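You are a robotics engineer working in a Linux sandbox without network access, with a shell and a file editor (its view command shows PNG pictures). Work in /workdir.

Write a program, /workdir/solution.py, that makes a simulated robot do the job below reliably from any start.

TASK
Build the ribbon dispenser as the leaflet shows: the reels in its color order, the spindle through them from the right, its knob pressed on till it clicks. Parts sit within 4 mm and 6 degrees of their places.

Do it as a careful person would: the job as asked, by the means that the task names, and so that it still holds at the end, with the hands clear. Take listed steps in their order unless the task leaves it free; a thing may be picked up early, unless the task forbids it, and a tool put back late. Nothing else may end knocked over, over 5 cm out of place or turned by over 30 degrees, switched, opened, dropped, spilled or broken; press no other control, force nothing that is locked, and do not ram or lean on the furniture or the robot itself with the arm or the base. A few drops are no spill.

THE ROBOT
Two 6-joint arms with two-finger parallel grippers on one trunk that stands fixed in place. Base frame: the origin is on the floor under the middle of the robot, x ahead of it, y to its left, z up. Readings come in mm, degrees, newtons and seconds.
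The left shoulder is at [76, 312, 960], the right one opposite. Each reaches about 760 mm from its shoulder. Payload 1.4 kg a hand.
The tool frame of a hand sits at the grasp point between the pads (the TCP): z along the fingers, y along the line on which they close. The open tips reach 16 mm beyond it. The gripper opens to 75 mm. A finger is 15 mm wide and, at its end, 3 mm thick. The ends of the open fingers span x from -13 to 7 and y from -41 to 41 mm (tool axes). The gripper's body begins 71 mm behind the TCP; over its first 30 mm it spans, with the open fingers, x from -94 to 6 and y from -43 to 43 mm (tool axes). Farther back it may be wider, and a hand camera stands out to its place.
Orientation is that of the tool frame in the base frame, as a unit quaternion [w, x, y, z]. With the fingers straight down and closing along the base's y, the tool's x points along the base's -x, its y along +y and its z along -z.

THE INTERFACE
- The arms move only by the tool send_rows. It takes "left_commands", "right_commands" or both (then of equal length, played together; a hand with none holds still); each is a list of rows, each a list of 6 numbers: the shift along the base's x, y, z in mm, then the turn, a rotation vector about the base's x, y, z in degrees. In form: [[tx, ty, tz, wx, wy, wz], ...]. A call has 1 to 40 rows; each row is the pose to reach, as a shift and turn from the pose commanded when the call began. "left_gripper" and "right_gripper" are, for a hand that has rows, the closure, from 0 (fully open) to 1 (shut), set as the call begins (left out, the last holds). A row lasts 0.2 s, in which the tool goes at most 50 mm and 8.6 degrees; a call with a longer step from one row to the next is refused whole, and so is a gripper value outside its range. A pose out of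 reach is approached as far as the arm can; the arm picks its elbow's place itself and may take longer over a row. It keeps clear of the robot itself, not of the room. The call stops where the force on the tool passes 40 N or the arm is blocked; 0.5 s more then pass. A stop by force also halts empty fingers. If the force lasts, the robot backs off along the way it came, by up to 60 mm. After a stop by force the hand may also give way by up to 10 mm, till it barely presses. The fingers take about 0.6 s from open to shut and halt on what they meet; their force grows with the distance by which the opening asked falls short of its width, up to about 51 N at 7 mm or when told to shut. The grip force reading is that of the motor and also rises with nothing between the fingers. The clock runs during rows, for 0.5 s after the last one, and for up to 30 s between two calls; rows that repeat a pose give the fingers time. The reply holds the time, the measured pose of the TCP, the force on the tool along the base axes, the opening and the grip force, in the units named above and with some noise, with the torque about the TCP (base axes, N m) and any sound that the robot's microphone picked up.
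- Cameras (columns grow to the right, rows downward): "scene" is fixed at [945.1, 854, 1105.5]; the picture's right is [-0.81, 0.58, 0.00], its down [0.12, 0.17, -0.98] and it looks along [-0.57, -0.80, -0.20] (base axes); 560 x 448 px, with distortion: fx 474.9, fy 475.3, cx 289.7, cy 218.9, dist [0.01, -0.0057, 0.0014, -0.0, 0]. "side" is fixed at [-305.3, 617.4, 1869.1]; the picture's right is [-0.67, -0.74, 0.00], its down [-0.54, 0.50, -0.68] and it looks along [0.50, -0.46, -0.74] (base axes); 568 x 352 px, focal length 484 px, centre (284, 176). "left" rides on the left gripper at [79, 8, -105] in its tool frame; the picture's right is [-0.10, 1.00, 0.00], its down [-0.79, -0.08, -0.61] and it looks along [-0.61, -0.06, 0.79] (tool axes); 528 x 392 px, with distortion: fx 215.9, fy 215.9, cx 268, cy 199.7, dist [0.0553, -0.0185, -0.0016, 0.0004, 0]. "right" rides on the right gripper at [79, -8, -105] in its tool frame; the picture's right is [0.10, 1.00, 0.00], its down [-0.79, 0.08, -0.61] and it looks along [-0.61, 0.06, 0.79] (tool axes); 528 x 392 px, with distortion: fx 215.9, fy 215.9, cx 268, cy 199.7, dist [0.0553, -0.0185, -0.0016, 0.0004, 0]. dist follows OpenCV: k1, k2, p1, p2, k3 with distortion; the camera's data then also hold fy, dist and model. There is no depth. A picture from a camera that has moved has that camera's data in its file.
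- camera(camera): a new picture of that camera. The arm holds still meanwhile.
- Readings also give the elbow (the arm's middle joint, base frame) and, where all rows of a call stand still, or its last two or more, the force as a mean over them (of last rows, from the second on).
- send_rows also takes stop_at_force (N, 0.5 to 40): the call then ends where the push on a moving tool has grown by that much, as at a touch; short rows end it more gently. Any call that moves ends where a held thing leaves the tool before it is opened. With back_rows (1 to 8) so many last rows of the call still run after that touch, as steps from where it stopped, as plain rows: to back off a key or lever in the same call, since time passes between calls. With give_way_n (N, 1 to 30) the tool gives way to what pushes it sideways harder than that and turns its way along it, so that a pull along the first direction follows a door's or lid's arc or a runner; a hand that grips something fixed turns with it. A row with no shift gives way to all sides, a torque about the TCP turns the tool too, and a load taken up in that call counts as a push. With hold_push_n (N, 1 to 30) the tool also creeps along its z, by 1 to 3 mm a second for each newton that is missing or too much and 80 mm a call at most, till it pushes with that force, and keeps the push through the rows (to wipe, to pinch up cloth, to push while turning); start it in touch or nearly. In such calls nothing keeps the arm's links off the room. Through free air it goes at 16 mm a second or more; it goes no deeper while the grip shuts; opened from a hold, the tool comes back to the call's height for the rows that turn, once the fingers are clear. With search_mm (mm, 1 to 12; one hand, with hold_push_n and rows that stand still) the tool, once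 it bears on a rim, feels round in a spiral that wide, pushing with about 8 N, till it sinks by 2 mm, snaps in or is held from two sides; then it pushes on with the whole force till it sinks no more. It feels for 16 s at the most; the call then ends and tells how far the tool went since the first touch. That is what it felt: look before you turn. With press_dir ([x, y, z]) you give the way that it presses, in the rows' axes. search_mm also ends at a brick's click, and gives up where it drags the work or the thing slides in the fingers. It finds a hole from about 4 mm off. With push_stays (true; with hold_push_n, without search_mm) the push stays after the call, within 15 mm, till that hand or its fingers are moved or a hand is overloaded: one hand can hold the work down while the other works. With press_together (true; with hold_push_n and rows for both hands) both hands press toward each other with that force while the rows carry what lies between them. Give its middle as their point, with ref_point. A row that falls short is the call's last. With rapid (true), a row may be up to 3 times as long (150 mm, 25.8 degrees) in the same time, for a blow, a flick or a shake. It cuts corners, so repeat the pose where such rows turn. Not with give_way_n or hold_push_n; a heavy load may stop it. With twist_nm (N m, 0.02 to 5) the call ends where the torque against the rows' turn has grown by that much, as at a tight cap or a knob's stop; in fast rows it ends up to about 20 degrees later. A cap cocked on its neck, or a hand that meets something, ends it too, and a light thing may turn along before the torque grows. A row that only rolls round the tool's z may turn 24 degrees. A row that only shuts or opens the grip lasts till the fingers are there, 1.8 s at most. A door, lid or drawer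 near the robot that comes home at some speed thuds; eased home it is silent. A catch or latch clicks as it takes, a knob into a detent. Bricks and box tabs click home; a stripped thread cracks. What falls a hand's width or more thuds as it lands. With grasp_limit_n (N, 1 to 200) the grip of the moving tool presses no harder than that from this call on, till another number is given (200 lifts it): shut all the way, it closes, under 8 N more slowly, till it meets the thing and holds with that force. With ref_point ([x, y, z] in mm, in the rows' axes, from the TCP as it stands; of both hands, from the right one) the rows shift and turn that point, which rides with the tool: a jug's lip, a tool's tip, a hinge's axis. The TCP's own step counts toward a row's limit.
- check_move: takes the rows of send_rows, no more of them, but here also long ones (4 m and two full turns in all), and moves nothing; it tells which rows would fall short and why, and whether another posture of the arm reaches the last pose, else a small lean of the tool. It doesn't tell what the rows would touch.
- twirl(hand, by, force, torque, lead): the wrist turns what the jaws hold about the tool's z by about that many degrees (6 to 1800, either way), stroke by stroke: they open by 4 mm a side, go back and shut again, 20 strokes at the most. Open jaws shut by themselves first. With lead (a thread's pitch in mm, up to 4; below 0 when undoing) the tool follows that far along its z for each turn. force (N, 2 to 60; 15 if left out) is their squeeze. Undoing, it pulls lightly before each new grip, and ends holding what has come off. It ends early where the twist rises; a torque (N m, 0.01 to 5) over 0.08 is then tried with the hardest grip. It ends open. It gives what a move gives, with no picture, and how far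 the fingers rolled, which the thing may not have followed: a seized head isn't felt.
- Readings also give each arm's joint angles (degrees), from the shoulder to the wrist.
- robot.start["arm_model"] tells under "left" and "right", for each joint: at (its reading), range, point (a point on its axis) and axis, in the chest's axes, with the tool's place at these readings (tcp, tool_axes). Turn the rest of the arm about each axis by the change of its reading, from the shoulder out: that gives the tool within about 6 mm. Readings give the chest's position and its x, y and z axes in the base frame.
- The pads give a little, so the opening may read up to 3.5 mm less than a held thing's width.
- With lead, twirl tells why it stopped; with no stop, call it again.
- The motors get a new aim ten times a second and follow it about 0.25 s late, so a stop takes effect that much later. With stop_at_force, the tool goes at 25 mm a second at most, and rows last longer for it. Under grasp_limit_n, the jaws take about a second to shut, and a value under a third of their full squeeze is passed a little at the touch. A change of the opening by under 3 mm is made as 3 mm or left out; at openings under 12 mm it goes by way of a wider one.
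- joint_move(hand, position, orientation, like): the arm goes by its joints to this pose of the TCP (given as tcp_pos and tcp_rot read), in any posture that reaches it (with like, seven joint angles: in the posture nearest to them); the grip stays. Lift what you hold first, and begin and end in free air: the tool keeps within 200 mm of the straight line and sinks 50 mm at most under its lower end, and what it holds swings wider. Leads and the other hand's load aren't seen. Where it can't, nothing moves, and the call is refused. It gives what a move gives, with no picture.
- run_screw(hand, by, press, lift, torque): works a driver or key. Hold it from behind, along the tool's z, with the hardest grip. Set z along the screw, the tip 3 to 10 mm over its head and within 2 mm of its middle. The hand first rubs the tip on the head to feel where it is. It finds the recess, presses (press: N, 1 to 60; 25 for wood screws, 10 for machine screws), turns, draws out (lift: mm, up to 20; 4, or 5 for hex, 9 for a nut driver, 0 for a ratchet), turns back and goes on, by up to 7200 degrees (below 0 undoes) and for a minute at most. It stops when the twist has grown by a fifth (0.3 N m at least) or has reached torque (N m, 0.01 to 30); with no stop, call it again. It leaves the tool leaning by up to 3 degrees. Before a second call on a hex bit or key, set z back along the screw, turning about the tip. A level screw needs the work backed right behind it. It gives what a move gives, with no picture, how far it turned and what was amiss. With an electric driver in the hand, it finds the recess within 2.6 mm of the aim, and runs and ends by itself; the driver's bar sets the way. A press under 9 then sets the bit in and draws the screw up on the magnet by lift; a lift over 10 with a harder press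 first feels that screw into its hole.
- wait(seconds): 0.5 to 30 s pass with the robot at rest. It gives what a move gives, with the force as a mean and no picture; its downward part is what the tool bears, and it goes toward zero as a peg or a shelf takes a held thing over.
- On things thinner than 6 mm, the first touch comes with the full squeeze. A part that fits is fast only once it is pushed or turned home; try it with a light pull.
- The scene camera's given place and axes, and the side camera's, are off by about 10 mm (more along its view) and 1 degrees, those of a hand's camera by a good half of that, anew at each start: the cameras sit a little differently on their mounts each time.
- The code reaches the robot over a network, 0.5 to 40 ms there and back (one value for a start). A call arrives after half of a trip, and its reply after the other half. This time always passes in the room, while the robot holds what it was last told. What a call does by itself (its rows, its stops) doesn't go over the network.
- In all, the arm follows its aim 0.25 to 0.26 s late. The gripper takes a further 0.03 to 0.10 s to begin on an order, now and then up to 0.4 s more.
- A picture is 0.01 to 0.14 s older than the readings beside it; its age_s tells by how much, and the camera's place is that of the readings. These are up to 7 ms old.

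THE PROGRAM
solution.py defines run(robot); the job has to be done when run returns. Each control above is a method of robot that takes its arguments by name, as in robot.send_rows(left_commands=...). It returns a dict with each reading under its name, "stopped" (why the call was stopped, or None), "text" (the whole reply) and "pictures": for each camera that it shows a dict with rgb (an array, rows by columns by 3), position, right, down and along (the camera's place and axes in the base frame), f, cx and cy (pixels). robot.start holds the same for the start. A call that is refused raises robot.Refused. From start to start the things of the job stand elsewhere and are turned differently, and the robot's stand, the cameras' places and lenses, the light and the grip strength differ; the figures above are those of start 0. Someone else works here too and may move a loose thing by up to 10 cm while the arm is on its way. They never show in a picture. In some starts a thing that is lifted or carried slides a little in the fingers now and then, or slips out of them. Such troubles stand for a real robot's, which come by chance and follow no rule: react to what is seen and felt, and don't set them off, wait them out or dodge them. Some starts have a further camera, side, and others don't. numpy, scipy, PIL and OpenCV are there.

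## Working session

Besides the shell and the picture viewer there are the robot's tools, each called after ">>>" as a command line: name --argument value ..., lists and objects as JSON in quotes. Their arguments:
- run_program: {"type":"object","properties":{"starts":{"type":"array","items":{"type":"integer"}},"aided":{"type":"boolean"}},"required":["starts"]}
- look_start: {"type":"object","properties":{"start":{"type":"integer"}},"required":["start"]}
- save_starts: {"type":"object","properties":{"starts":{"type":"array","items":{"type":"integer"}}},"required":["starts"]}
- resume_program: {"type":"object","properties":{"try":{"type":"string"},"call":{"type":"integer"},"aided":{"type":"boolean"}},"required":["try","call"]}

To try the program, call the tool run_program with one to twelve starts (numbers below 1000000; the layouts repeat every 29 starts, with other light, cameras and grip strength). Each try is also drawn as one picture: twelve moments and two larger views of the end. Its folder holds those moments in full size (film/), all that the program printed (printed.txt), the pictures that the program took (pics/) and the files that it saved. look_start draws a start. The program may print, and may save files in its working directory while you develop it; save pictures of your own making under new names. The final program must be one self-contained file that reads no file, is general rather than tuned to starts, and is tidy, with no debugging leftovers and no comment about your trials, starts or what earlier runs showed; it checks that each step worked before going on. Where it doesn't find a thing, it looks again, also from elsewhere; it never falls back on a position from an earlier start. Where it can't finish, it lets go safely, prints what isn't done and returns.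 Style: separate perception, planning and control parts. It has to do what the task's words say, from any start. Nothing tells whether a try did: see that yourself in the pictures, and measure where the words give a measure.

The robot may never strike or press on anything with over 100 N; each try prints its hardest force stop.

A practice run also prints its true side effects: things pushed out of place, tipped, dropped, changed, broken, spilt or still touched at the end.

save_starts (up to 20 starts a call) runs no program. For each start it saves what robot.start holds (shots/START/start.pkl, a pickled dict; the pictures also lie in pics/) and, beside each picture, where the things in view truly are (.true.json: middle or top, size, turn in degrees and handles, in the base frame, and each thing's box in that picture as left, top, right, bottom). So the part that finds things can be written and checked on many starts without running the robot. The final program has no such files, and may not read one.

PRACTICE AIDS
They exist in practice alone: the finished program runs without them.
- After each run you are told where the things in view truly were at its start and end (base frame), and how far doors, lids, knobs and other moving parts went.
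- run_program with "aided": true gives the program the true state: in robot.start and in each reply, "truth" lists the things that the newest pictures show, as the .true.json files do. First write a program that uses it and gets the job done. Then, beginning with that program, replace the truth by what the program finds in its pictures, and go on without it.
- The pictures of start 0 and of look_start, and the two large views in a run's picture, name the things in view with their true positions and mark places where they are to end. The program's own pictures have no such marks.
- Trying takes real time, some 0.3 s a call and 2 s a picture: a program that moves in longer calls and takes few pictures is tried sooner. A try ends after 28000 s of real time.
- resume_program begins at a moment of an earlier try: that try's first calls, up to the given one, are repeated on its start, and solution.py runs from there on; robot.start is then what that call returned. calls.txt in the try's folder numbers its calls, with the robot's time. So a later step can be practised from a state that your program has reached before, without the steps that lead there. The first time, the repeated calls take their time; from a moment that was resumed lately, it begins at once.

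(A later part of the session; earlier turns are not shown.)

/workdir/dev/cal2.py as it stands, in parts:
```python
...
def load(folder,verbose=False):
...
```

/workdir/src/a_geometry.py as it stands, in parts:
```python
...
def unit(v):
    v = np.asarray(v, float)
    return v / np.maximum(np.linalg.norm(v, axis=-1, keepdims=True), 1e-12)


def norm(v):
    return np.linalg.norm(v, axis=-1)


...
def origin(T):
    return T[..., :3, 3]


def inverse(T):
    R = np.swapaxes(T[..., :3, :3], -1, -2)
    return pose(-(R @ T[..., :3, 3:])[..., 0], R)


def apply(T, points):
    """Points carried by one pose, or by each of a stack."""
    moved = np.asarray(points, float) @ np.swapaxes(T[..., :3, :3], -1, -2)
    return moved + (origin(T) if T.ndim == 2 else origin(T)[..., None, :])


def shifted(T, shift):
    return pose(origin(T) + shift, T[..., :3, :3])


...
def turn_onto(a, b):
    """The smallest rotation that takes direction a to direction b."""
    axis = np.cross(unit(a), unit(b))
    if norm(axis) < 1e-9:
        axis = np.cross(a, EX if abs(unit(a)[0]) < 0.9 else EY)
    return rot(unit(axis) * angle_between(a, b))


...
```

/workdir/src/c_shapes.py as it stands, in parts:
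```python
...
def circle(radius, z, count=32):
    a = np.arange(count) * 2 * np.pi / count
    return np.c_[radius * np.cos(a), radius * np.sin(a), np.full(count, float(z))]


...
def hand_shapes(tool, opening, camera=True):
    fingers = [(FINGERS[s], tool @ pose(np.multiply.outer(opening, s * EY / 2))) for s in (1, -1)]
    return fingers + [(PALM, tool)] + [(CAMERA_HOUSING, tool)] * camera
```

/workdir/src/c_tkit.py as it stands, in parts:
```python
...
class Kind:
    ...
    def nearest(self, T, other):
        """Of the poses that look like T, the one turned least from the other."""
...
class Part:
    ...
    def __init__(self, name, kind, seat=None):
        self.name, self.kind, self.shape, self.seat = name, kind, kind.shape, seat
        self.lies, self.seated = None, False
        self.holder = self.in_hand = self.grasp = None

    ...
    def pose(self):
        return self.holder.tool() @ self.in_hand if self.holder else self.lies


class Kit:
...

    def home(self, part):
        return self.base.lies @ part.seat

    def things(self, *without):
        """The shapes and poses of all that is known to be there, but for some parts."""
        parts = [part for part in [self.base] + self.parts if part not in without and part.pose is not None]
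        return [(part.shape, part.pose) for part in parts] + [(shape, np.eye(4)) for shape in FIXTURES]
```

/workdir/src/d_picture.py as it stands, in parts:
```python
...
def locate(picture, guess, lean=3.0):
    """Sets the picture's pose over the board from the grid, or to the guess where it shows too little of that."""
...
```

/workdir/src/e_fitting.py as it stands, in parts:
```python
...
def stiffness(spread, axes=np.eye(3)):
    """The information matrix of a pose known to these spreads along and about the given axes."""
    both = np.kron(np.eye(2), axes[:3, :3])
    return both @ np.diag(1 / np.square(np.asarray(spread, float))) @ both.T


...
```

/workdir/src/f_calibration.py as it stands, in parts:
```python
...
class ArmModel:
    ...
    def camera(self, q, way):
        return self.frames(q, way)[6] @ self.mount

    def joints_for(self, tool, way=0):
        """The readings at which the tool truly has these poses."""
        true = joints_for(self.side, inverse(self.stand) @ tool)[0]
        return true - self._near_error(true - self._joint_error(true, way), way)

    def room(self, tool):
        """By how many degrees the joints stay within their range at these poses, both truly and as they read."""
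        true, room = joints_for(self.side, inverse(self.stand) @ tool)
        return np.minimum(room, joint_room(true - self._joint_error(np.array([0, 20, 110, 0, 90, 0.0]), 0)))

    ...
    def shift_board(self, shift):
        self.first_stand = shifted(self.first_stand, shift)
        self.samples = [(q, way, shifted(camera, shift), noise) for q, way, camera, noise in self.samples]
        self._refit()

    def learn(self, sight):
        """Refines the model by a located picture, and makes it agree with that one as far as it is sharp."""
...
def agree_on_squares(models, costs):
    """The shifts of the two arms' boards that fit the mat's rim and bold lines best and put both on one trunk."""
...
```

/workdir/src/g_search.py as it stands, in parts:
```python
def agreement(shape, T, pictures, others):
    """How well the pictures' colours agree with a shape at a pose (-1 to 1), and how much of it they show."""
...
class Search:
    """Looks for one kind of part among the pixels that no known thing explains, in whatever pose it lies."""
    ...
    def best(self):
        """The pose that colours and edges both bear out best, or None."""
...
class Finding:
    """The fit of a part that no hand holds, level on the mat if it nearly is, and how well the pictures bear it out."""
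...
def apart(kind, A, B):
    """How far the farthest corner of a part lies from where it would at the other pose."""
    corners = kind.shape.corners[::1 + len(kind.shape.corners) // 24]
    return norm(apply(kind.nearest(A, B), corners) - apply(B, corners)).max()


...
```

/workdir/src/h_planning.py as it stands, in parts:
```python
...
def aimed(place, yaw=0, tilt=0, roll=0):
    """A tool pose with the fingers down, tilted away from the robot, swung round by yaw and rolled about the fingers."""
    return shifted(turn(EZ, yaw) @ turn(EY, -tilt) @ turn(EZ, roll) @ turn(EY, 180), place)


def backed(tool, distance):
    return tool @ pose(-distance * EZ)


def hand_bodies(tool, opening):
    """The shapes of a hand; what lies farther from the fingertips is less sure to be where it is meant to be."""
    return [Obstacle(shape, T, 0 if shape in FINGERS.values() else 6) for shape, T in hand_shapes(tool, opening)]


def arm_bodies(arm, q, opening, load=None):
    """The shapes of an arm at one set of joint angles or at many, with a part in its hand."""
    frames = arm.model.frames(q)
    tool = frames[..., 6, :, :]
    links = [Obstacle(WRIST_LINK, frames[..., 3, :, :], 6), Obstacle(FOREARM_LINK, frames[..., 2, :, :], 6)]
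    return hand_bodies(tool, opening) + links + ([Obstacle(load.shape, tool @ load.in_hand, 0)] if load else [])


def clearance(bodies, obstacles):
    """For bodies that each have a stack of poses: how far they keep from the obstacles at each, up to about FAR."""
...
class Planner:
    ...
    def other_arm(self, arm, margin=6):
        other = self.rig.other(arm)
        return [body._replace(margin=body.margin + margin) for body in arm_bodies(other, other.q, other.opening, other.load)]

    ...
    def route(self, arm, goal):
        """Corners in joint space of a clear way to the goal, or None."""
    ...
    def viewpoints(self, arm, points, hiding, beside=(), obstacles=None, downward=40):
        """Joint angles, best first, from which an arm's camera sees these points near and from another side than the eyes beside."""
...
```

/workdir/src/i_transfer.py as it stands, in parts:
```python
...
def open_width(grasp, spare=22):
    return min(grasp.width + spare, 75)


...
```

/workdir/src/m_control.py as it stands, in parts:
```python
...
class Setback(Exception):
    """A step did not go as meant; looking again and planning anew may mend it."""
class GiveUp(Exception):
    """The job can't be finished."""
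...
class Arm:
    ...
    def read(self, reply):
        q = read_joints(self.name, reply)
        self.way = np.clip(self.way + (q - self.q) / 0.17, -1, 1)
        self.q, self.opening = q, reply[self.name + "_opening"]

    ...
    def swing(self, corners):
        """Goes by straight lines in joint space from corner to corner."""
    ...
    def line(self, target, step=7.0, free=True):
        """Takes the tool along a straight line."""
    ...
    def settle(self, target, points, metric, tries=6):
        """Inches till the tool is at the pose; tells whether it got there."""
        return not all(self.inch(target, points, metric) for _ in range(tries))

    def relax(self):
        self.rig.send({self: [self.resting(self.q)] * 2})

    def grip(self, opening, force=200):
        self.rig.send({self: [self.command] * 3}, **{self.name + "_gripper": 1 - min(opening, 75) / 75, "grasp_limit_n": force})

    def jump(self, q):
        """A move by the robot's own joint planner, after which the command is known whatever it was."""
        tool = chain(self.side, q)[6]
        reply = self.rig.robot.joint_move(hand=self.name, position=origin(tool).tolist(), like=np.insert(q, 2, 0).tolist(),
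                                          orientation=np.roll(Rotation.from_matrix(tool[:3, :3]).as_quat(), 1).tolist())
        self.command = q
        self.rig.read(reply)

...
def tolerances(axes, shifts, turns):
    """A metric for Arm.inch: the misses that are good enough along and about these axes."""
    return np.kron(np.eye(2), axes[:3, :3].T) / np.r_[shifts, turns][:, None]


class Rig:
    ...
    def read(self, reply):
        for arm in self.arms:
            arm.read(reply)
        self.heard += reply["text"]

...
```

```bash
cd /workdir; cat src/m_control.py; cat dev/lib.py dev/cal2.py dev/tru.py dev/srch.py dev/plan.py dev/crop.py solution.py
```

```text
# ======================================================================================
# Control: the joints are soft and stick, so commands lead them and readings close the loop.
# ======================================================================================


class Setback(Exception):
    """A step did not go as meant; looking again and planning anew may mend it."""


class GiveUp(Exception):
    """The job can't be finished."""


def eased(start, end, count):
    share = (1 - np.cos(np.arange(1, count + 1) / count * np.pi)) / 2
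    return start + np.outer(share, end - start)


class Arm:
    """One arm: its readings, where it truly is, and the commands that take it along a path of joint angles."""

    STIFFNESS = np.array([1.4, 1.4, 1.4, 0.17, 0.17, 0.17])
    FRICTION = np.array([0.48, 0.5, 1.0, 1.42, 1.08, 0.9])
    FRICTION_UNDER_LOAD = np.array([0, 0.135, 0.03, 0, 0, 0])
    SAG = np.array([0, -0.15, -0.15, 0, 0, 0])
    SCATTER = np.array([0.15, 0.15, 0.25, 0.22, 0.18, 0.18])

    def __init__(self, rig, name, reply):
        self.rig, self.name, self.side = rig, name, SIDES[name]
        self.model = ArmModel(self.side)
        self.q, self.way = read_joints(name, reply), np.zeros(6)
        self.command = self.q
        self.lag = np.zeros((2, 6))
        self.load = None
        self.read(reply)

    def read(self, reply):
        q = read_joints(self.name, reply)
        self.way = np.clip(self.way + (q - self.q) / 0.17, -1, 1)
        self.q, self.opening = q, reply[self.name + "_opening"]

    def tool(self):
        return self.model.frames(self.q, self.way)[6]

    def jacobian(self, point):
        """How a point of the board frame that rides with the tool shifts and turns for a degree of each joint."""
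        return twist(*joint_lines(self.side, self.model.frames(self.q, self.way)), point).T

    def bend(self, force, point):
        """By how much the command must lead the joints for the tool to push with this force at this point."""
        return np.degrees(self.jacobian(point)[:3].T @ force) / 1000 / self.STIFFNESS

    def resting(self, q):
        """The command under which joints at q feel no pull either way."""
        return q + self.SAG + self.lag.mean(0)

    def leading(self, q, way):
        """The command under which joints that move this way come to q."""
        band = self.FRICTION + self.FRICTION_UNDER_LOAD * abs(weight_torques(self.side, q))
        return self.resting(q) + way * (band + (self.lag[1] - self.lag[0]) / 2)

    def follow(self, path, free=True):
        """Goes along joint angles, one a row. In free air it learns from how far the joints end off."""
        path, start = np.array(path), self.q
        steps = np.diff(np.vstack([start, path]), axis=0)
        way = np.sign(steps) * np.clip(abs(steps) / 0.02, 0, 1)
        commands = list(self.leading(path, way))
        self.rig.send({self: commands + 2 * commands[-1:] + [self.resting(path[-1])]})
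        if free:
            short = np.clip(path[-1] - self.q, -0.6, 0.6)
            stuck = abs(self.q - start) < 0.04
            short = np.where(stuck, way[-1] * 0.4, short)
            self.lag += 0.3 * short * [way[-1] <= -1, way[-1] >= 1]
            self.lag = np.clip(self.lag, -1, 1)

    def swing(self, corners):
        """Goes by straight lines in joint space from corner to corner."""
        path = []
        for start, end in zip([self.q] + corners[:-1], corners):
            tools = chain(self.side, np.linspace(start, end, 5))[:, 6]
            length = norm(np.diff(origin(tools), axis=0)).sum()
            path += list(eased(start, end, int(max(length / 20, abs(end - start).max() / 4)) + 3))
        self.follow(path)

    def line(self, target, step=7.0, free=True):
        """Takes the tool along a straight line."""
        tool = self.tool()
        way = difference(target, tool)
        count = int(max(norm(way[:3]) / step, norm(way[3:]) * 2.5 / step)) + 2
        tools = nudged(tool, eased(0 * way, way, count))
        if self.model.room(tools).min() < min(0.5, self.model.room(tool) - 0.3):
            raise Setback(f"the {self.name} arm can't follow a line")
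        self.follow(self.model.joints_for(tools, self.way), free)

    def inch(self, target, points, metric, free=True):
        """One small step toward a pose, by those few joints whose scatter is worth their help.

        points ride with the tool, and metric scales their misses and the turn so that 1 is good enough.
        Gives False, and stays, where the tool is there.
        """
        tool = self.tool()
        here = apply(tool, points)
        miss = np.c_[apply(target, points) - here, np.tile(difference(target, tool)[3:], (len(here), 1))]
        miss = (miss @ metric.T).ravel() / np.sqrt(len(here))
        J = np.vstack([metric @ self.jacobian(point) for point in here]) / np.sqrt(len(here))
        if norm(miss) < 1:
            return False
        best = (np.inf, None)
        for chosen in np.array(list(itertools.product((0, 1), repeat=6)))[1:]:
            step = np.linalg.solve((J * chosen).T @ (J * chosen) + 0.02 * np.eye(6), (J * chosen).T @ miss)
            left = norm(miss - J @ step) ** 2 + 0.5 * ((J * chosen * self.SCATTER) ** 2).sum()
            best = min(best, (left, step), key=lambda option: option[0])
        self.follow([self.q + best[1]], free)
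        return True

    def settle(self, target, points, metric, tries=6):
        """Inches till the tool is at the pose; tells whether it got there."""
        return not all(self.inch(target, points, metric) for _ in range(tries))

    def relax(self):
        self.rig.send({self: [self.resting(self.q)] * 2})

    def grip(self, opening, force=200):
        self.rig.send({self: [self.command] * 3}, **{self.name + "_gripper": 1 - min(opening, 75) / 75, "grasp_limit_n": force})

    def jump(self, q):
        """A move by the robot's own joint planner, after which the command is known whatever it was."""
        tool = chain(self.side, q)[6]
        reply = self.rig.robot.joint_move(hand=self.name, position=origin(tool).tolist(), like=np.insert(q, 2, 0).tolist(),
                                          orientation=np.roll(Rotation.from_matrix(tool[:3, :3]).as_quat(), 1).tolist())
        self.command = q
        self.rig.read(reply)

    def rows(self, commands):
        return difference(chain(self.side, commands)[:, 6], chain(self.side, self.command)[6])


def tolerances(axes, shifts, turns):
    """A metric for Arm.inch: the misses that are good enough along and about these axes."""
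    return np.kron(np.eye(2), axes[:3, :3].T) / np.r_[shifts, turns][:, None]


class Rig:
    """The robot's two arms and its calls."""

    def __init__(self, robot):
        self.robot = robot
        self.arms = [Arm(self, name, robot.start) for name in SIDES]
        self.heard = ""

    def other(self, arm):
        return self.arms[arm is self.arms[0]]

    def read(self, reply):
        for arm in self.arms:
            arm.read(reply)
        self.heard += reply["text"]

    def send(self, commands, **options):
        """Plays joint commands, equally many for each arm named, in rows short enough to be taken."""
        paths = {arm: np.vstack([arm.command, path]) for arm, path in commands.items()}
        steps = [difference(tools[1:], tools[:-1]) for tools in (chain(arm.side, path)[:, 6] for arm, path in paths.items())]
        counts = np.max([np.maximum(norm(step[:, :3]) / 44, norm(step[:, 3:]) / 7.6) for step in steps], 0).astype(int) + 1
        paths = {arm: np.vstack([np.linspace(a, b, count + 1)[1:] for a, b, count in zip(path, path[1:], counts)])
                 for arm, path in paths.items()}
        for first in range(0, counts.sum(), 40):
            rows = {arm.name + "_commands": arm.rows(path[first:first + 40]).tolist() for arm, path in paths.items()}
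            reply = self.robot.send_rows(**rows, **options)
            self.read(reply)
            for arm, path in paths.items():
                arm.command = path[first:first + 40][-1]
            if reply["stopped"] or "out of reach" in reply["text"]:
                self._regain(paths)
                raise Setback(f"a move ended early ({reply['stopped'] or 'out of reach'})")

    def _regain(self, arms):
        for arm in arms:
            try:
                arm.jump(arm.q)
            except self.robot.Refused:
                arm.command = arm.q

    def sight(self, arm):
        return Sight(arm.q, arm.way, Picture(self.robot.camera(camera=arm.name)["pictures"][arm.name]))
import glob,pickle,sys,time,os
sys.path.insert(0,'/workdir/dev')
for _f in sorted(glob.glob('/workdir/src/*.py')): exec(compile(open(_f).read(),_f,'exec'))
from mont import mont,lab
from plot import plot
np.set_printoptions(precision=2,suppress=True,linewidth=170)
def overlay(p,items,scale=3,box=None,gamma=.6,others=(),flip=True):
    im=(255*(p.rgb/255.)**gamma).astype(np.uint8); im=cv2.resize(im,None,fx=scale,fy=scale,interpolation=cv2.INTER_CUBIC); U=[]
    for k,(shape,T) in enumerate(items):
        rows=shape.outline(apply(inverse(T),origin(p.pose))); pts=apply(T,shape.edge[rows]); pts=pts[in_sight(p,pts,others)]
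        uv=p.project(pts); U.append(uv)
        for u in uv: cv2.circle(im,tuple(int(x) for x in np.rint(((u+.5)*scale-.5)*16)),14,[(255,0,255),(0,255,255),(255,255,0),(255,0,0)][k%4],-1,cv2.LINE_AA,4)
    if box=='auto' or isinstance(box,int):
        U=np.vstack(U) if len(np.vstack(U)) else np.array([[264,196.]]); c=(U.min(0)+U.max(0))/2; r=(U.max(0)-U.min(0))/2+15 if box=='auto' else np.array([box,box])
        box=[int(max(x,0)) for x in(c[0]-r[0],c[0]+r[0],c[1]-r[1],c[1]+r[1])]
    if box: im=im[box[2]*scale:box[3]*scale,box[0]*scale:box[1]*scale]
    return im[::-1,::-1] if flip else im
from lib import *
import json
def truth(start):
    T={}
    for f in glob.glob(f'/workdir/shots/{start%29}/pics/*.true.json'):
        for t in json.load(open(f))['things']: T[(t['name'],tuple(t['centre']))]=t
    return list(T.values())
def load(folder,verbose=False):
    D,_=pickle.load(open(folder+'/survey.pkl','rb'))
    M={n:ArmModel(s) for n,s in SIDES.items()}; S={n:[Sight(d['q'],d['way'],Picture(d['data'])) for d in D if d['name']==n] for n in M}
    t0=time.time(); costs=[M[n].calibrate(S[n]) for n in M]; sh=agree_on_squares(list(M.values()),costs)
    for n,s,c in zip(M,sh,costs):
        M[n].shift_board(s)
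        for x in S[n]:
            x.picture.pose=shifted(x.picture.pose,s) if x.picture.located else M[n].camera(x.q,x.way)
            x.picture.hands=hand_shapes(x.picture.pose@inverse(M[n].mount),75,False)
        res=np.array([difference(x.picture.pose,M[n].camera(x.q,x.way)) for x in S[n]])
        if verbose: print(n,sum(x.picture.located for x in S[n]),'chest',apply(M[n].stand,[0,0,960]),'own',SQUARES[c.argmin(1)]*20-s[:2],'margin',np.diff(np.sort(c,1)[:,:2]).ravel(),'res',abs(res).max(0),'minshare %.2f'%min(x.picture.grid_fit[1] for x in S[n]))
    if verbose: print('   time %.1f'%(time.time()-t0))
    return M,S
if __name__=='__main__':
    for f in sorted(glob.glob('/workdir/runs/014_*')):
        s=int(f.split('start')[1]); b=[t for t in truth(s) if t['name']=='dispenser base'][0]; print(s,'expected',40-b['centre'][0],-b['centre'][1],b['yaw']+90)
        M,S=load(f,True); pickle.dump(({n:(M[n].first_stand,M[n].values) for n in M},[(n,x.q,x.picture.pose,x.picture.located) for n in M for x in S[n]]),open(f+'/cal.pkl','wb'))
    print(M['left'].values,M['right'].values)
from cal2 import *
def board_of(T):
    b=[t for t in T if t['name']=='dispenser base'][0]
    B=shifted(turn(EZ,b['yaw']+90),[*b['centre'][:2],749])@pose([-40,0,0]); return B
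def true_poses(start):
    T=truth(start); Bi=inverse(board_of(T)); out={}
    P=lambda t:apply(Bi,t['centre']); yaw0=rotvec(Bi)[2]
    by=lambda n:sorted([t for t in T if t['name']==n],key=lambda t:-t['centre'][1])
    out['base']=pose([40,0,0])
    for k,t in enumerate(by('end post')): out['post%d'%(1-k)]=pose([*P(t)[:2],48])
    r=by('ribbon reel'); L=sorted(r[:3],key=lambda t:-t['centre'][1]); y=L[0]; rest=sorted(L[1:],key=lambda t:t['centre'][0])
    for n,t in zip(('yellow','pink','green','red','blue'),[y]+rest+r[3:]): out[n]=pose(P(t))
    t=by('spindle knob')[0]; out['knob']=pose(P(t))
    if t['tilt']==90: out['knob']=shifted(turn(EZ,t['yaw']+yaw0)@turn(EX,90),P(t))
    out['spindle']=shifted(ACROSS,[-105.5,-99.3,16])
    t=by('top rail')[0]; out['rail']=shifted(turn(EZ,t['yaw']+yaw0+90),P(t))
    return out
REELS={c:k.shape for c,k in REEL_KINDS.items()}
SH=dict(base=BASE,post0=POST,post1=POST,knob=KNOB,spindle=SPINDLE,rail=RAIL,**REELS)
from tru import *
fs=sorted(glob.glob('/workdir/runs/014_*'))
if len(sys.argv)>1: fs=[f for f in fs if f.split('start')[1] in sys.argv[1:]]
for f in fs:
    s=int(f.split('start')[1]); M,S=load(f); P=true_poses(s); pics=[x.picture for n in S for x in S[n]]
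    kit=Kit(); t0=time.time(); out=[]
    for part in [kit.base,kit.rail]+kit.posts+kit.reels+[kit.spindle,kit.knob]:
        part.lies=Search(part.kind,pics,kit.things()).best()
        n=part.name.split()[0]; keys=['post0','post1'] if 'post' in part.name else ['rail'] if n=='top' else [n]
        if part.lies is None: out.append(n+' NONE'); continue
        d=min([difference(part.kind.nearest(part.lies,P[k]),P[k]) for k in keys],key=lambda d:norm(d[:3]))
        out.append('%s %s'%(n,' '.join('%.0f'%x for x in d)) if norm(d[:3])>3.5 or norm(d[3:])>1.5 else '.')
    print(s,'%.0fs'%(time.time()-t0),' | '.join(out))
    pickle.dump({p.name:p.lies for p in [kit.base]+kit.parts},open(f+'/found.pkl','wb'))
    #ims=[overlay(pics[k],kit.things(),2) for k in(2,4,5,11,13,14)]; mont(ims,2,f'/workdir/view/s{s}.png')
from tru import *
import types
class FakeArm:
    def __init__(s,name,stand):
        s.name,s.side=name,SIDES[name]; s.model=ArmModel(s.side); s.model.first_stand=stand; s.model._derive(); s.opening=75; s.load=None; s.way=np.zeros(6)
        s.q=joints_for(s.side,aimed([300,380*s.side,1020],0,15))[0]
    def tool(s): return s.model.frames(s.q)[6]
def world(start):
    T=truth(start); stand=inverse(board_of(T)); rig=types.SimpleNamespace(); rig.arms=[FakeArm(n,stand) for n in SIDES]; rig.other=lambda a:rig.arms[a is rig.arms[0]]
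    kit=Kit(); P=true_poses(start); kit.base.lies=P['base']
    for part,k in zip(kit.parts,['post0','post1',*REELS_FROM_LEFT,'spindle','knob','rail']): part.lies=P[k]
    t=[t for t in T if t['name']=='top rail'][0]
    if t['tilt']:
        best=min([kit.rail.lies@turn(EX,a) for a in np.linspace(-1,1,2)*min(t['tilt'],np.degrees((t['foot_top_z'][1]-t['foot_top_z'][0]-12)/200))],key=lambda R:-clearance([Obstacle(RAIL,R[None],0)],BENCH[:2]+[Obstacle(FIXTURES[2],np.eye(4),0)])[0]); kit.rail.lies=best
    return rig,kit,Planner(rig,kit)
def desc(T):
    z=T[:3,2]; return 'y%.0f t%.0f'%(np.degrees(np.arctan2(z[1],z[0])),np.degrees(np.arccos(-z[2])))
if __name__=='__main__':
  for s in map(int,sys.argv[1:]):
    rig,kit,pl=world(s); out=[]; t0=time.time()
    for part in kit.parts:
        tr=Transfer(pl,part)
        try:
            hold,ch,cost=tr.plan(); last=ch[0] if ch else hold
            out.append('%s %s%s %.1f'%(part.name[:2],hold.arm.name[0].upper(),('' if not ch else ('>' if ch[2] else '_')+ch[0].arm.name[0].upper()),cost)+('' if len(sys.argv)>3 else ' [%s w%d|%s w%d]'%(desc(part.lies@hold.grasp.tool),hold.grasp.width,desc(tr.seat_for(last.arm,last.grasp)[0]),last.grasp.width)))
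        except Setback as e: out.append('%s FAIL(%s)'%(part.name[:2],str(e)[:6]))
        part.lies=kit.home(part); part.seated=True
    print(s,'%.0fs'%(time.time()-t0),' | '.join(out),flush=True)
from tru import *
def crop(p,X,r,size=220,items=(),gamma=.65):
    uv=p.project(np.array([X]))[0]; R=r*p.K[0,0]/apply(inverse(p.pose),X)[2]; k=size/2/R
    A=np.array([[-k,0,size/2+k*uv[0]],[0,-k,size/2+k*uv[1]]]); im=cv2.warpAffine((255*(p.rgb/255.)**gamma).astype(np.uint8),A,(size,size),flags=cv2.INTER_CUBIC)
    for j,(shape,T) in enumerate(items):
        rows=shape.outline(apply(inverse(T),origin(p.pose))); pts=apply(T,shape.edge[rows]); pts=pts[in_sight(p,pts,[])]
        for u in p.project(pts)@A[:,:2].T+A[:,2]: cv2.circle(im,tuple(int(x) for x in np.rint(u*16)),14,[(255,0,255),(0,255,255),(255,255,0),(255,0,0)][j%4],-1,cv2.LINE_AA,4)
    return im
if __name__=='__main__':
    ims=[]
    for s in(3,15,23):
        M,S=load(f'/workdir/runs/014_start{s}'); pics=[x.picture for n in S for x in S[n]]; P=true_poses(s)
        for key in('post0','post1'):
            T=P["post0"]; side=-1 if key=='post0' else 1
            ps=[p for p in pics if side*unit(origin(p.pose)-origin(T))[1]>.35]; ims.append(crop(nearest_pictures(ps,POST,T,[],1)[0],origin(T),55))
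        for key in('spindle','knob'):
            for p in nearest_pictures(pics,KNOB,P[key],[],2): ims.append(crop(p,origin(P[key]),28,items=[(SH[key],P[key])]))
    mont(ims,6,'/workdir/view/a.png')
import sys
sys.path.insert(0,'/workdir/dev')
from lib import *
def aimed(p,yaw=0,tilt=0,roll=0):
    return shifted(turn(EZ,yaw)@turn(EY,-tilt)@turn(EZ,roll)@turn(EY,180),p)
SURVEY=((340,280,1000,0,15,0),(400,300,960,10,30,25),(400,200,930,-15,35,0),(420,130,920,-40,35,0),(430,150,920,0,45,0),(430,230,930,-20,10,-40),(430,260,930,-20,10,45),(400,300,930,-60,30,0),(400,380,960,0,20,0))
def run(robot):
    rig=Rig(robot); D=[]
    home=lambda a:joints_for(a.side,aimed([300,380*a.side,1020],0,15))[0]
    raw=lambda a:robot.camera(camera=a.name)
    for a in sorted(rig.arms,key=lambda a:0): a.jump(home(a))
    for a in rig.arms:
        s=a.side
        for x,y,z,yaw,tilt,roll in SURVEY:
            q=joints_for(s,aimed([x,y*s,z],yaw*s,tilt,roll*s))[0]; a.swing([q]); r=raw(a)
            D.append(dict(name=a.name,q=a.q,way=a.way,data=r['pictures'][a.name],truth=r.get('truth'),other=rig.other(a).q,err=a.q-q))
        a.swing([home(a)])
    print(np.array([d['err'] for d in D]).std(0),[a.lag for a in rig.arms])
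    pickle.dump((D,robot.start.get('truth')),open('survey.pkl','wb'))
```

View /workdir/start0/pics/000_side.png

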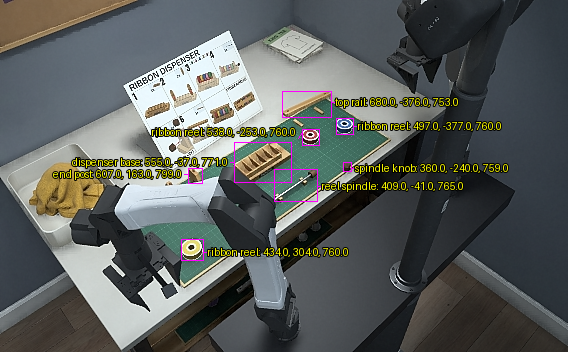

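```bash
cd /workdir; ls view | head -50; ls runs | tail -30; cat dev/mont.py; python3 -c "
import json
d=json.load(open('shots/0/pics/000_side.true.json'))
for t in d['things']: print({k:v for k,v in t.items() if k not in ('box',)})
print([k for k in d])
"
```

```text
a.png
b.png
s0.png
s13.png
s15.png
s23.png
s24.png
s3.png
s8.png
s9.png
002_start1
004_start4
005_start2
005_start7
006_start2
007_start2
008_start2
009_start5
010_start5
011_start5
012_start5
013_start5
014_start0
014_start13
014_start15
014_start23
014_start24
014_start3
014_start8
014_start9
import sys,pickle,numpy as np,cv2
from PIL import Image
def mont(ims,cols,out,scale=1):
    ims=[cv2.resize(i,None,fx=scale,fy=scale,interpolation=cv2.INTER_CUBIC) if scale!=1 else i for i in ims]
    h=max(i.shape[0] for i in ims);w=max(i.shape[1] for i in ims)
    rows=(len(ims)+cols-1)//cols
    W=np.zeros((rows*h,cols*w,3),np.uint8)
    for k,i in enumerate(ims): W[k//cols*h:k//cols*h+i.shape[0],k%cols*w:k%cols*w+i.shape[1]]=i
    Image.fromarray(W).save(out)
def lab(im,t):
    im=np.ascontiguousarray(im).copy(); cv2.putText(im,str(t),(4,14),0,0.5,(255,255,0),1); return im
{'name': 'dispenser base', 'centre': [555.0, -37.0, 771.0], 'size': [210.0, 80.0, 44.0], 'yaw': -91.0, 'tilt': 0, 'foot_top_z': [749.0, 793.0]}
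{'name': 'end post', 'centre': [607.0, 163.0, 799.0], 'size': [12.0, 52.0, 100.0], 'yaw': -91.0, 'tilt': 0, 'foot_top_z': [749.0, 849.0]}
{'name': 'end post', 'centre': [607.0, 243.0, 799.0], 'size': [12.0, 52.0, 100.0], 'yaw': -91.0, 'tilt': 0, 'foot_top_z': [749.0, 849.0]}
{'name': 'ribbon reel', 'centre': [538.0, -253.0, 760.0], 'size': [56.0, 56.0, 22.0], 'yaw': -142.0, 'tilt': 0, 'foot_top_z': [749.0, 771.0]}
{'name': 'ribbon reel', 'centre': [434.0, 304.0, 760.0], 'size': [56.0, 56.0, 22.0], 'yaw': -18.0, 'tilt': 0, 'foot_top_z': [749.0, 771.0]}
{'name': 'ribbon reel', 'centre': [497.0, -377.0, 760.0], 'size': [56.0, 56.0, 22.0], 'yaw': -14.0, 'tilt': 0, 'foot_top_z': [749.0, 771.0]}
{'name': 'ribbon reel', 'centre': [393.0, 164.0, 760.0], 'size': [56.0, 56.0, 22.0], 'yaw': 178.0, 'tilt': 0, 'foot_top_z': [749.0, 771.0]}
{'name': 'ribbon reel', 'centre': [519.0, 195.0, 760.0], 'size': [56.0, 56.0, 22.0], 'yaw': 43.0, 'tilt': 0, 'foot_top_z': [749.0, 771.0]}
{'name': 'reel spindle', 'centre': [409.0, -41.0, 765.0], 'size': [24.0, 24.0, 209.0], 'yaw': 179.0, 'tilt': 90, 'foot_top_z': [751.0, 779.0]}
{'name': 'top rail', 'centre': [680.0, -376.0, 753.0], 'size': [200.0, 30.0, 12.0], 'yaw': 81.0, 'tilt': 14, 'foot_top_z': [740.0, 766.0]}
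{'name': 'spindle knob', 'centre': [360.0, -240.0, 759.0], 'size': [24.0, 23.0, 20.0], 'yaw': -75.0, 'tilt': 0, 'foot_top_z': [749.0, 769.0]}
['time_s', 'things']
```

```bash
cd /workdir; head -c 700 runs/014_start0/calls.txt; echo; tail -n 3 runs/014_start0/calls.txt | cut -c1-200; ls runs/014_start0 runs/014_start0/film; ls -la runs/014_start0/pics | head -5; df -h /workdir | tail -1; du -sh runs
```

```text
1 1.0 s joint_move
2 1.9 s joint_move
3 4.6 s send_rows
4 4.6 s camera
5 7.7 s send_rows
6 7.7 s camera
7 10.8 s send_rows
8 10.9 s camera
9 13.2 s send_rows
10 13.2 s camera
11 16.5 s send_rows
12 16.5 s camera
13 21.5 s send_rows
14 21.5 s camera
15 26.6 s send_rows
16 26.6 s camera
17 32.8 s send_rows
18 32.8 s camera
19 36.9 s send_rows
20 36.9 s camera
21 39.6 s send_rows
22 42.4 s send_rows
23 42.4 s camera
24 45.5 s send_rows
25 45.5 s camera
26 48.6 s send_rows
27 48.6 s camera
28 51.0 s send_rows
29 51.0 s camera
30 54.3 s send_rows
31 54.3 s camera
32 59.2 s send_rows
33 59.3 s camera
34 64.4 s send_rows
35 64.4 s camera
36 70.5 s send_rows
37 70.5 s camera
38 74.7 s send_rows
39 7
38 74.7 s send_rows
39 74.7 s camera
40 77.4 s send_rows
runs/014_start0:
cal.pkl
calls.txt
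film
film.png
found.pkl
pics
printed.txt
solution.py
survey.pkl

runs/014_start0/film:
00_0s.png
01_8s.png
02_13s.png
03_27s.png
04_33s.png
05_40s.png
06_45s.png
07_51s.png
08_59s.png
09_71s.png
10_77s.png
11_77s.png
total 7020
drwxr-xr-x 2 agent agent   4096 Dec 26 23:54 .
drwxr-xr-x 4 agent agent   4096 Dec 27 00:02 ..
-rw-r--r-- 1 agent agent    276 Jan  1  1970 000_left.json
-rw-r--r-- 1 agent agent 317764 Jan  1  1970 000_left.png
/dev/vda        252G  2.2G   79G   3% /
551M	runs
```

```bash
cd /workdir; cat dev/leaf.py | head -30; ls pics | head
```

```text
import json,pickle,glob,numpy as np,cv2
from PIL import Image
def proj(p,X):
    d=X-p['position']; x=d@p['right']; y=d@p['down']; z=d@p['along']
    x=x/z;y=y/z
    if 'dist' in p:
        k1,k2,p1,p2,k3=p['dist']; r=x*x+y*y; s=1+k1*r+k2*r*r+k3*r**3
        x,y=x*s+2*p1*x*y+p2*(r+2*x*x), y*s+p1*(r+2*y*y)+2*p2*x*y
    return np.stack([p['f']*x+p['cx'],p.get('fy',p['f'])*y+p['cy']],-1)
tiles=[]
for s in range(29):
    d=pickle.load(open(f'shots/{s}/start.pkl','rb'))
    b=[t for f in glob.glob(f'shots/{s}/pics/*.true.json') for t in json.load(open(f))['things'] if t['name']=='dispenser base'][0]
    c=np.array(b['centre'])
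    p=d['pictures']['side']
    v,u=np.mgrid[0:300,0:400]
    a=np.radians(50)
    X=np.stack([c[0]+175+(300-v)*np.cos(a)*1.1,c[1]+(200-u)*1.1,745+(300-v)*np.sin(a)*1.1],-1)
    m=proj(p,X).astype(np.float32)
    t=cv2.remap(p['rgb'],m[...,0],m[...,1],cv2.INTER_CUBIC)
    cv2.putText(t,str(s),(5,20),0,0.7,(255,0,0),2)
    tiles.append(t)
tiles.append(tiles[0]*0)
Image.fromarray(np.vstack([np.hstack(tiles[i*5:i*5+5]) for i in range(6)])).save('view/a.png')
```

```bash
cd /workdir; cat > src/g_watch.py <<'EOF'
class Watch:
    """Takes pictures, and keeps what is known of the arms and of the kit in step with them."""

    def __init__(self, rig, kit):
        self.rig, self.kit = rig, kit

    def calibrate(self, sights):
        """Finds the board and each arm's errors from the first sights, a list for each arm."""
        models = [arm.model for arm in self.rig.arms]
        costs = [model.calibrate(own) for model, own in zip(models, sights)]
        if min(len(model.samples) for model in models) < 3:
            raise GiveUp("the mat's grid is not found")
        for model, own, shift in zip(models, sights, agree_on_squares(models, costs)):
            model.shift_board(shift)
            for q, way, picture in own:
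                picture.pose = shifted(picture.pose, shift) if picture.located else model.camera(q, way)
                picture.hands = hand_shapes(picture.pose @ inverse(model.mount), 75, False)

    def look(self, arm):
        sight = self.rig.sight(arm)
        picture, other = sight.picture, self.rig.other(arm)
        locate(picture, arm.model.camera(sight.q, sight.way))
        if picture.located:
            arm.model.learn(sight)
        picture.hands = hand_shapes(arm.tool(), arm.opening, False) + [body[:2] for body in arm_bodies(other, other.q, other.opening)]
        return picture

    def search(self, part, pictures):
        """Looks for a part that no hand holds anywhere in the pictures; tells whether it is found."""
        T = Search(part.kind, pictures, self.kit.things(part)).best()
        if T is not None:
            self.kit.put(part, T if part.lies is None or part is not self.kit.base else part.kind.nearest(T, part.lies))
        return T is not None

    def follow(self, part, pictures, spread=(5, 5, 2, 5, 5, 8)):
        """Brings the pose of a part that no hand holds up to date; tells whether it is still about where it was."""
        finding = Finding(part.kind, part.lies, pictures, self.kit.things(part), spread=spread)
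        if finding.sure:
            self.kit.put(part, part.kind.nearest(finding.pose, part.lies))
        return finding.sure

    def follow_held(self, part, pictures, slide=3.0):
        """Measures how a part lies in the hand that holds it; tells whether the pictures bear that out."""
        tool = part.holder.tool()
        prior = stiffness([slide, 1, slide, 2, 2.5 * slide, 2], tool)
        others = self.kit.things(part)
        fit = Fit(part.shape, part.pose, pictures, others, prior, (3, 2, 1.2, 0.7))
        sure = fit.support > 0.35 and agreement(part.shape, fit.pose, pictures, others)[0] > 0.2
        if sure:
            part.in_hand = inverse(tool) @ part.kind.nearest(fit.pose, part.pose)
        return sure
EOF
python3 - <<'EOF'
import re
p='/workdir/src/c_tkit.py'; s=open(p).read()
s=s.replace('''    def home(self, part):
        return self.base.lies @ part.seat
''','''    def home(self, part):
        return self.base.lies @ part.seat

    def put(self, part, T):
        """Notes where a part lies. What is seated in the base goes with it."""
        if part is self.base and part.lies is not None:
            for other in self.parts:
                if other.seated:
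                    other.lies = T @ inverse(part.lies) @ other.lies
        part.lies = T
''')
open(p,'w').write(s)
EOF
cat > src/n_moving.py <<'EOF'
class Mover:
    """Moves the arms through free air."""

    def __init__(self, planner):
        self.planner, self.rig = planner, planner.rig

    def travel(self, arm, q, alone=True):
        """Takes an arm to these joint angles; alone, the other arm is parked first if it is in the way."""
        other = self.rig.other(arm)
        if alone and clearance(arm_bodies(arm, q[None], arm.opening, arm.load), self.planner.other_arm(arm))[0] < FAR:
            self.park(other)
        way = self.planner.route(arm, q)
        if way is None and alone:
            self.park(other)
            way = self.planner.route(arm, q)
        if way is None:
            raise Setback(f"no clear way is found for the {arm.name} arm")
        arm.swing(way)

    def park(self, arm):
        rest = self.planner.rest(arm)
        if abs(arm.q - rest).max() > 3:
            self.travel(arm, rest, alone=False)

    def to_view(self, arm, points, hiding, beside=(), downward=40):
        """Takes an arm to where its camera sees these points well, while the other stays; tells whether it got there."""
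        for q in itertools.islice(self.planner.viewpoints(arm, points, hiding, beside, downward=downward), 6):
            way = self.planner.route(arm, q)
            if way is not None:
                arm.swing(way)
                return True
        return False

    def open_hand(self, arm, widest):
        """Opens the fingers as far toward the widest as there is room."""
        openings = np.arange(arm.opening + 5, max(widest, arm.opening + 5) + 1, 2.0)
        obstacles = self.planner.obstacles(arm, arm.load) + self.planner.other_arm(arm, 0)
        gaps = clearance(hand_bodies(np.array([arm.tool()] * len(openings)), openings)[:2], obstacles)
        arm.relax()
        arm.grip(openings[max(np.sum(np.minimum.accumulate(gaps) > 3) - 1, 0)])

    def draw_back(self, arm, distance=STAND_OFF):
        """Takes the tool away from what it is near, along the clearest of a few straight lines."""
        tool = arm.tool()
        ways = unit([-tool[:3, 2], EZ - 2 * tool[:3, 2], EZ - tool[:3, 2] / 2, EZ, arm.side * EY, -EX])
        obstacles = self.planner.obstacles(arm) + self.planner.other_arm(arm, 0)
        costs = 0.3 * np.arange(len(ways))
        for k, way in enumerate(ways):
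            tools = shifted(tool, np.outer(np.linspace(0.15, 1, 6) * distance, way))
            gaps = clearance(arm_bodies(arm, arm.model.joints_for(tools), arm.opening, arm.load), obstacles)
            costs[k] += np.maximum(4 - gaps, 0).mean() + 100 * (arm.model.room(tools).min() < min(0.5, arm.model.room(tool) - 0.3))
        arm.line(shifted(tool, distance * ways[np.argmin(costs)]), free=False)
EOF
cat > src/o_scouting.py <<'EOF'
class Scout:
    """Carries the cameras to where they find the board and the parts."""

    # Tool poses of the first look round: x, y, z, yaw, tilt and roll for the left arm, mirrored for the right.
    SURVEY = ((340, 280, 1000, 0, 15, 0), (400, 300, 960, 10, 30, 25), (400, 200, 930, -15, 35, 0), (420, 130, 920, -40, 35, 0),
              (430, 150, 920, 0, 45, 0), (430, 230, 930, -20, 10, -40), (430, 260, 930, -20, 10, 45), (400, 300, 930, -60, 30, 0),
              (400, 380, 960, 0, 20, 0))
    # Places on the board that a search goes round.
    PLACES = np.array([(x, y, 0) for x in (-120, 20, 150) for y in (-380, -240, -90, 90, 240, 360)], float)

    def __init__(self, mover, watch):
        self.mover, self.watch, self.planner = mover, watch, mover.planner
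        self.rig, self.kit = watch.rig, watch.kit

    def survey(self):
        """Finds the board, and in the same pictures all the parts that they show well."""
        for arm in self.rig.arms:
            arm.jump(self.planner.rest(arm))
        sights = []
        for arm in self.rig.arms:
            sights.append([])
            for x, y, z, yaw, tilt, roll in self.SURVEY:
                arm.swing([joints_for(arm.side, aimed([x, y * arm.side, z], yaw * arm.side, tilt, roll * arm.side))[0]])
                sights[-1].append(self.rig.sight(arm))
            arm.swing([self.planner.rest(arm)])
        self.watch.calibrate(sights)
        pictures = [sight.picture for own in sights for sight in own]
        kit = self.kit
        for part in [kit.base, kit.rail] + kit.posts + kit.reels + [kit.spindle, kit.knob]:
            self.watch.search(part, pictures)
        if all(post.lies is not None for post in kit.posts):
            kit.posts[0].lies, kit.posts[1].lies = sorted((post.lies for post in kit.posts), key=lambda T: T[1, 3])

    def pictures_of(self, points, count, *without):
        """Close pictures of some points from unlike sides, by whichever free arm is nearer."""
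        pictures = []
        free = sorted((arm for arm in self.rig.arms if not arm.load), key=lambda arm: norm(apply(arm.model.stand, [60, 300 * arm.side, 960]) - points.mean(0)))
        for _ in range(count):
            for arm in free:
                if not self.rig.other(arm).load:
                    self.mover.park(self.rig.other(arm))
                if self.mover.to_view(arm, points, self.kit.things(*without), [origin(p.pose) for p in pictures], 55):
                    pictures.append(self.watch.look(arm))
                    break
        return pictures

    def inspect(self, part):
        """Looks at a part closely from two sides, and finds it anew in those pictures."""
        pictures = self.pictures_of(apply(part.lies, part.shape.skin[::1 + len(part.shape.skin) // 20]), 2, part)
        return bool(pictures) and self.watch.search(part, pictures)

    def find(self, part, last_seen=None):
        """Looks for a part round where it was last seen, then all over the board."""
        start = np.zeros(3) if last_seen is None else origin(last_seen) * [1, 1, 0]
        places = self.PLACES[np.argsort(norm(self.PLACES - start))]
        pictures = []
        for place in ([] if last_seen is None else [start]) + list(places):
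            part.lies = None
            pictures = pictures[-3:] + self.pictures_of(place + circle(70, 10, 8), 1, part)
            if pictures and self.watch.search(part, pictures) and self.inspect(part):
                return
        part.lies = None
        raise GiveUp(f"the {part.name} is not found")
EOF
cat > src/p_handling.py <<'EOF'
class Handler:
    """Takes parts, passes them from hand to hand and lays them down."""

    def __init__(self, mover, watch):
        self.mover, self.watch, self.planner = mover, watch, mover.planner
        self.rig, self.kit = watch.rig, watch.kit

    def _see(self, part, arm):
        """Checks in a new picture that the part is where the grasp was planned for."""
        planned, pictures = part.pose, [self.watch.look(arm)]
        if part.holder:
            if not self.watch.follow_held(part, pictures):
                raise Setback(f"the {part.name} is not seen in the other hand")
        elif not self.watch.follow(part, pictures) and not self.watch.search(part, pictures):
            part.doubtful = True
            raise Setback(f"the {part.name} is not where it was")
        if apart(part.kind, part.pose, planned) > 9:
            raise Setback(f"the {part.name} is {apart(part.kind, part.pose, planned):.0f} mm from where it was")
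        if not part.holder:
            part.lies = part.kind.nearest(part.lies, planned)

    def grasp(self, part, arm, grasp):
        """Closes a hand on a part, where it lies or as the other hand holds it."""
        if abs(arm.opening - open_width(grasp)) > 3:
            arm.grip(open_width(grasp))
        self.mover.travel(arm, arm.model.joints_for(backed(part.pose @ grasp.tool, STAND_OFF)), alone=not part.holder)
        self._see(part, arm)
        arm.line(part.pose @ grasp.tool)
        self._see(part, arm)
        tool = part.pose @ grasp.tool
        arm.settle(tool, [(0, 0, 8)], tolerances(tool, (1.8, 1.5, 1.5), (2.5, 3, 2.5)), 4)
        T = part.pose
        arm.grip(0, part.kind.squeeze)
        if not -4.5 < arm.opening - grasp.width < 3:
            part.doubtful = not part.holder
            raise Setback(f"the fingers stand {arm.opening:.0f} mm apart on the {part.name}")
        if part.holder:
            self.let_go(part)
        arm.load, part.holder, part.grasp, part.seated = part, arm, grasp, False
        part.in_hand = squared(inverse(arm.tool()) @ T, grasp)

    def let_go(self, part):
        arm = part.holder
        self.mover.open_hand(arm, open_width(part.grasp, 16))
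        part.lies, part.holder, arm.load = part.pose, None, None
        self.mover.draw_back(arm)

    def measure_hold(self, part):
        if not self.watch.follow_held(part, [self.watch.look(part.holder)]):
            raise Setback(f"the {part.name} is not seen in the hand")

    def pick(self, part, hold, way_out):
        self.grasp(part, hold.arm, hold.grasp)
        hold.arm.line(shifted(hold.arm.tool(), way_out), free=False)
        self.measure_hold(part)

    def hand_over(self, part, taker, station):
        giver = part.holder
        self.mover.travel(giver, giver.model.joints_for(station @ inverse(part.in_hand)))
        self.measure_hold(part)
        self.grasp(part, taker.arm, taker.grasp)
        self.measure_hold(part)

    def lay_down(self, part, station):
        arm = part.holder
        self.mover.travel(arm, arm.model.joints_for(shifted(station, LIFT * EZ) @ inverse(part.in_hand)))
        self.measure_hold(part)
        arm.line(shifted(station, 0.5 * EZ) @ inverse(part.in_hand), free=False)
        self.let_go(part)
        part.doubtful = not self.watch.follow(part, [self.watch.look(arm)])


def squared(in_hand, grasp):
    """A part's pose in the hand once the pads have centred it and lie on it."""
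    closing, middle = grasp.tool[:3, 1], origin(grasp.tool)
    centre = apply(in_hand, middle)
    return pose(centre * [1, 0, 1], turn_onto(in_hand[:3, :3] @ closing, EY) @ in_hand[:3, :3]) @ pose(-middle)
EOF
python3 - <<'EOF'
p='/workdir/src/c_tkit.py'; s=open(p).read()
s=s.replace("self.lies, self.seated = None, False","self.lies, self.seated, self.doubtful = None, False, False")
open(p,'w').write(s)
EOF
```

```text
(no output)
```

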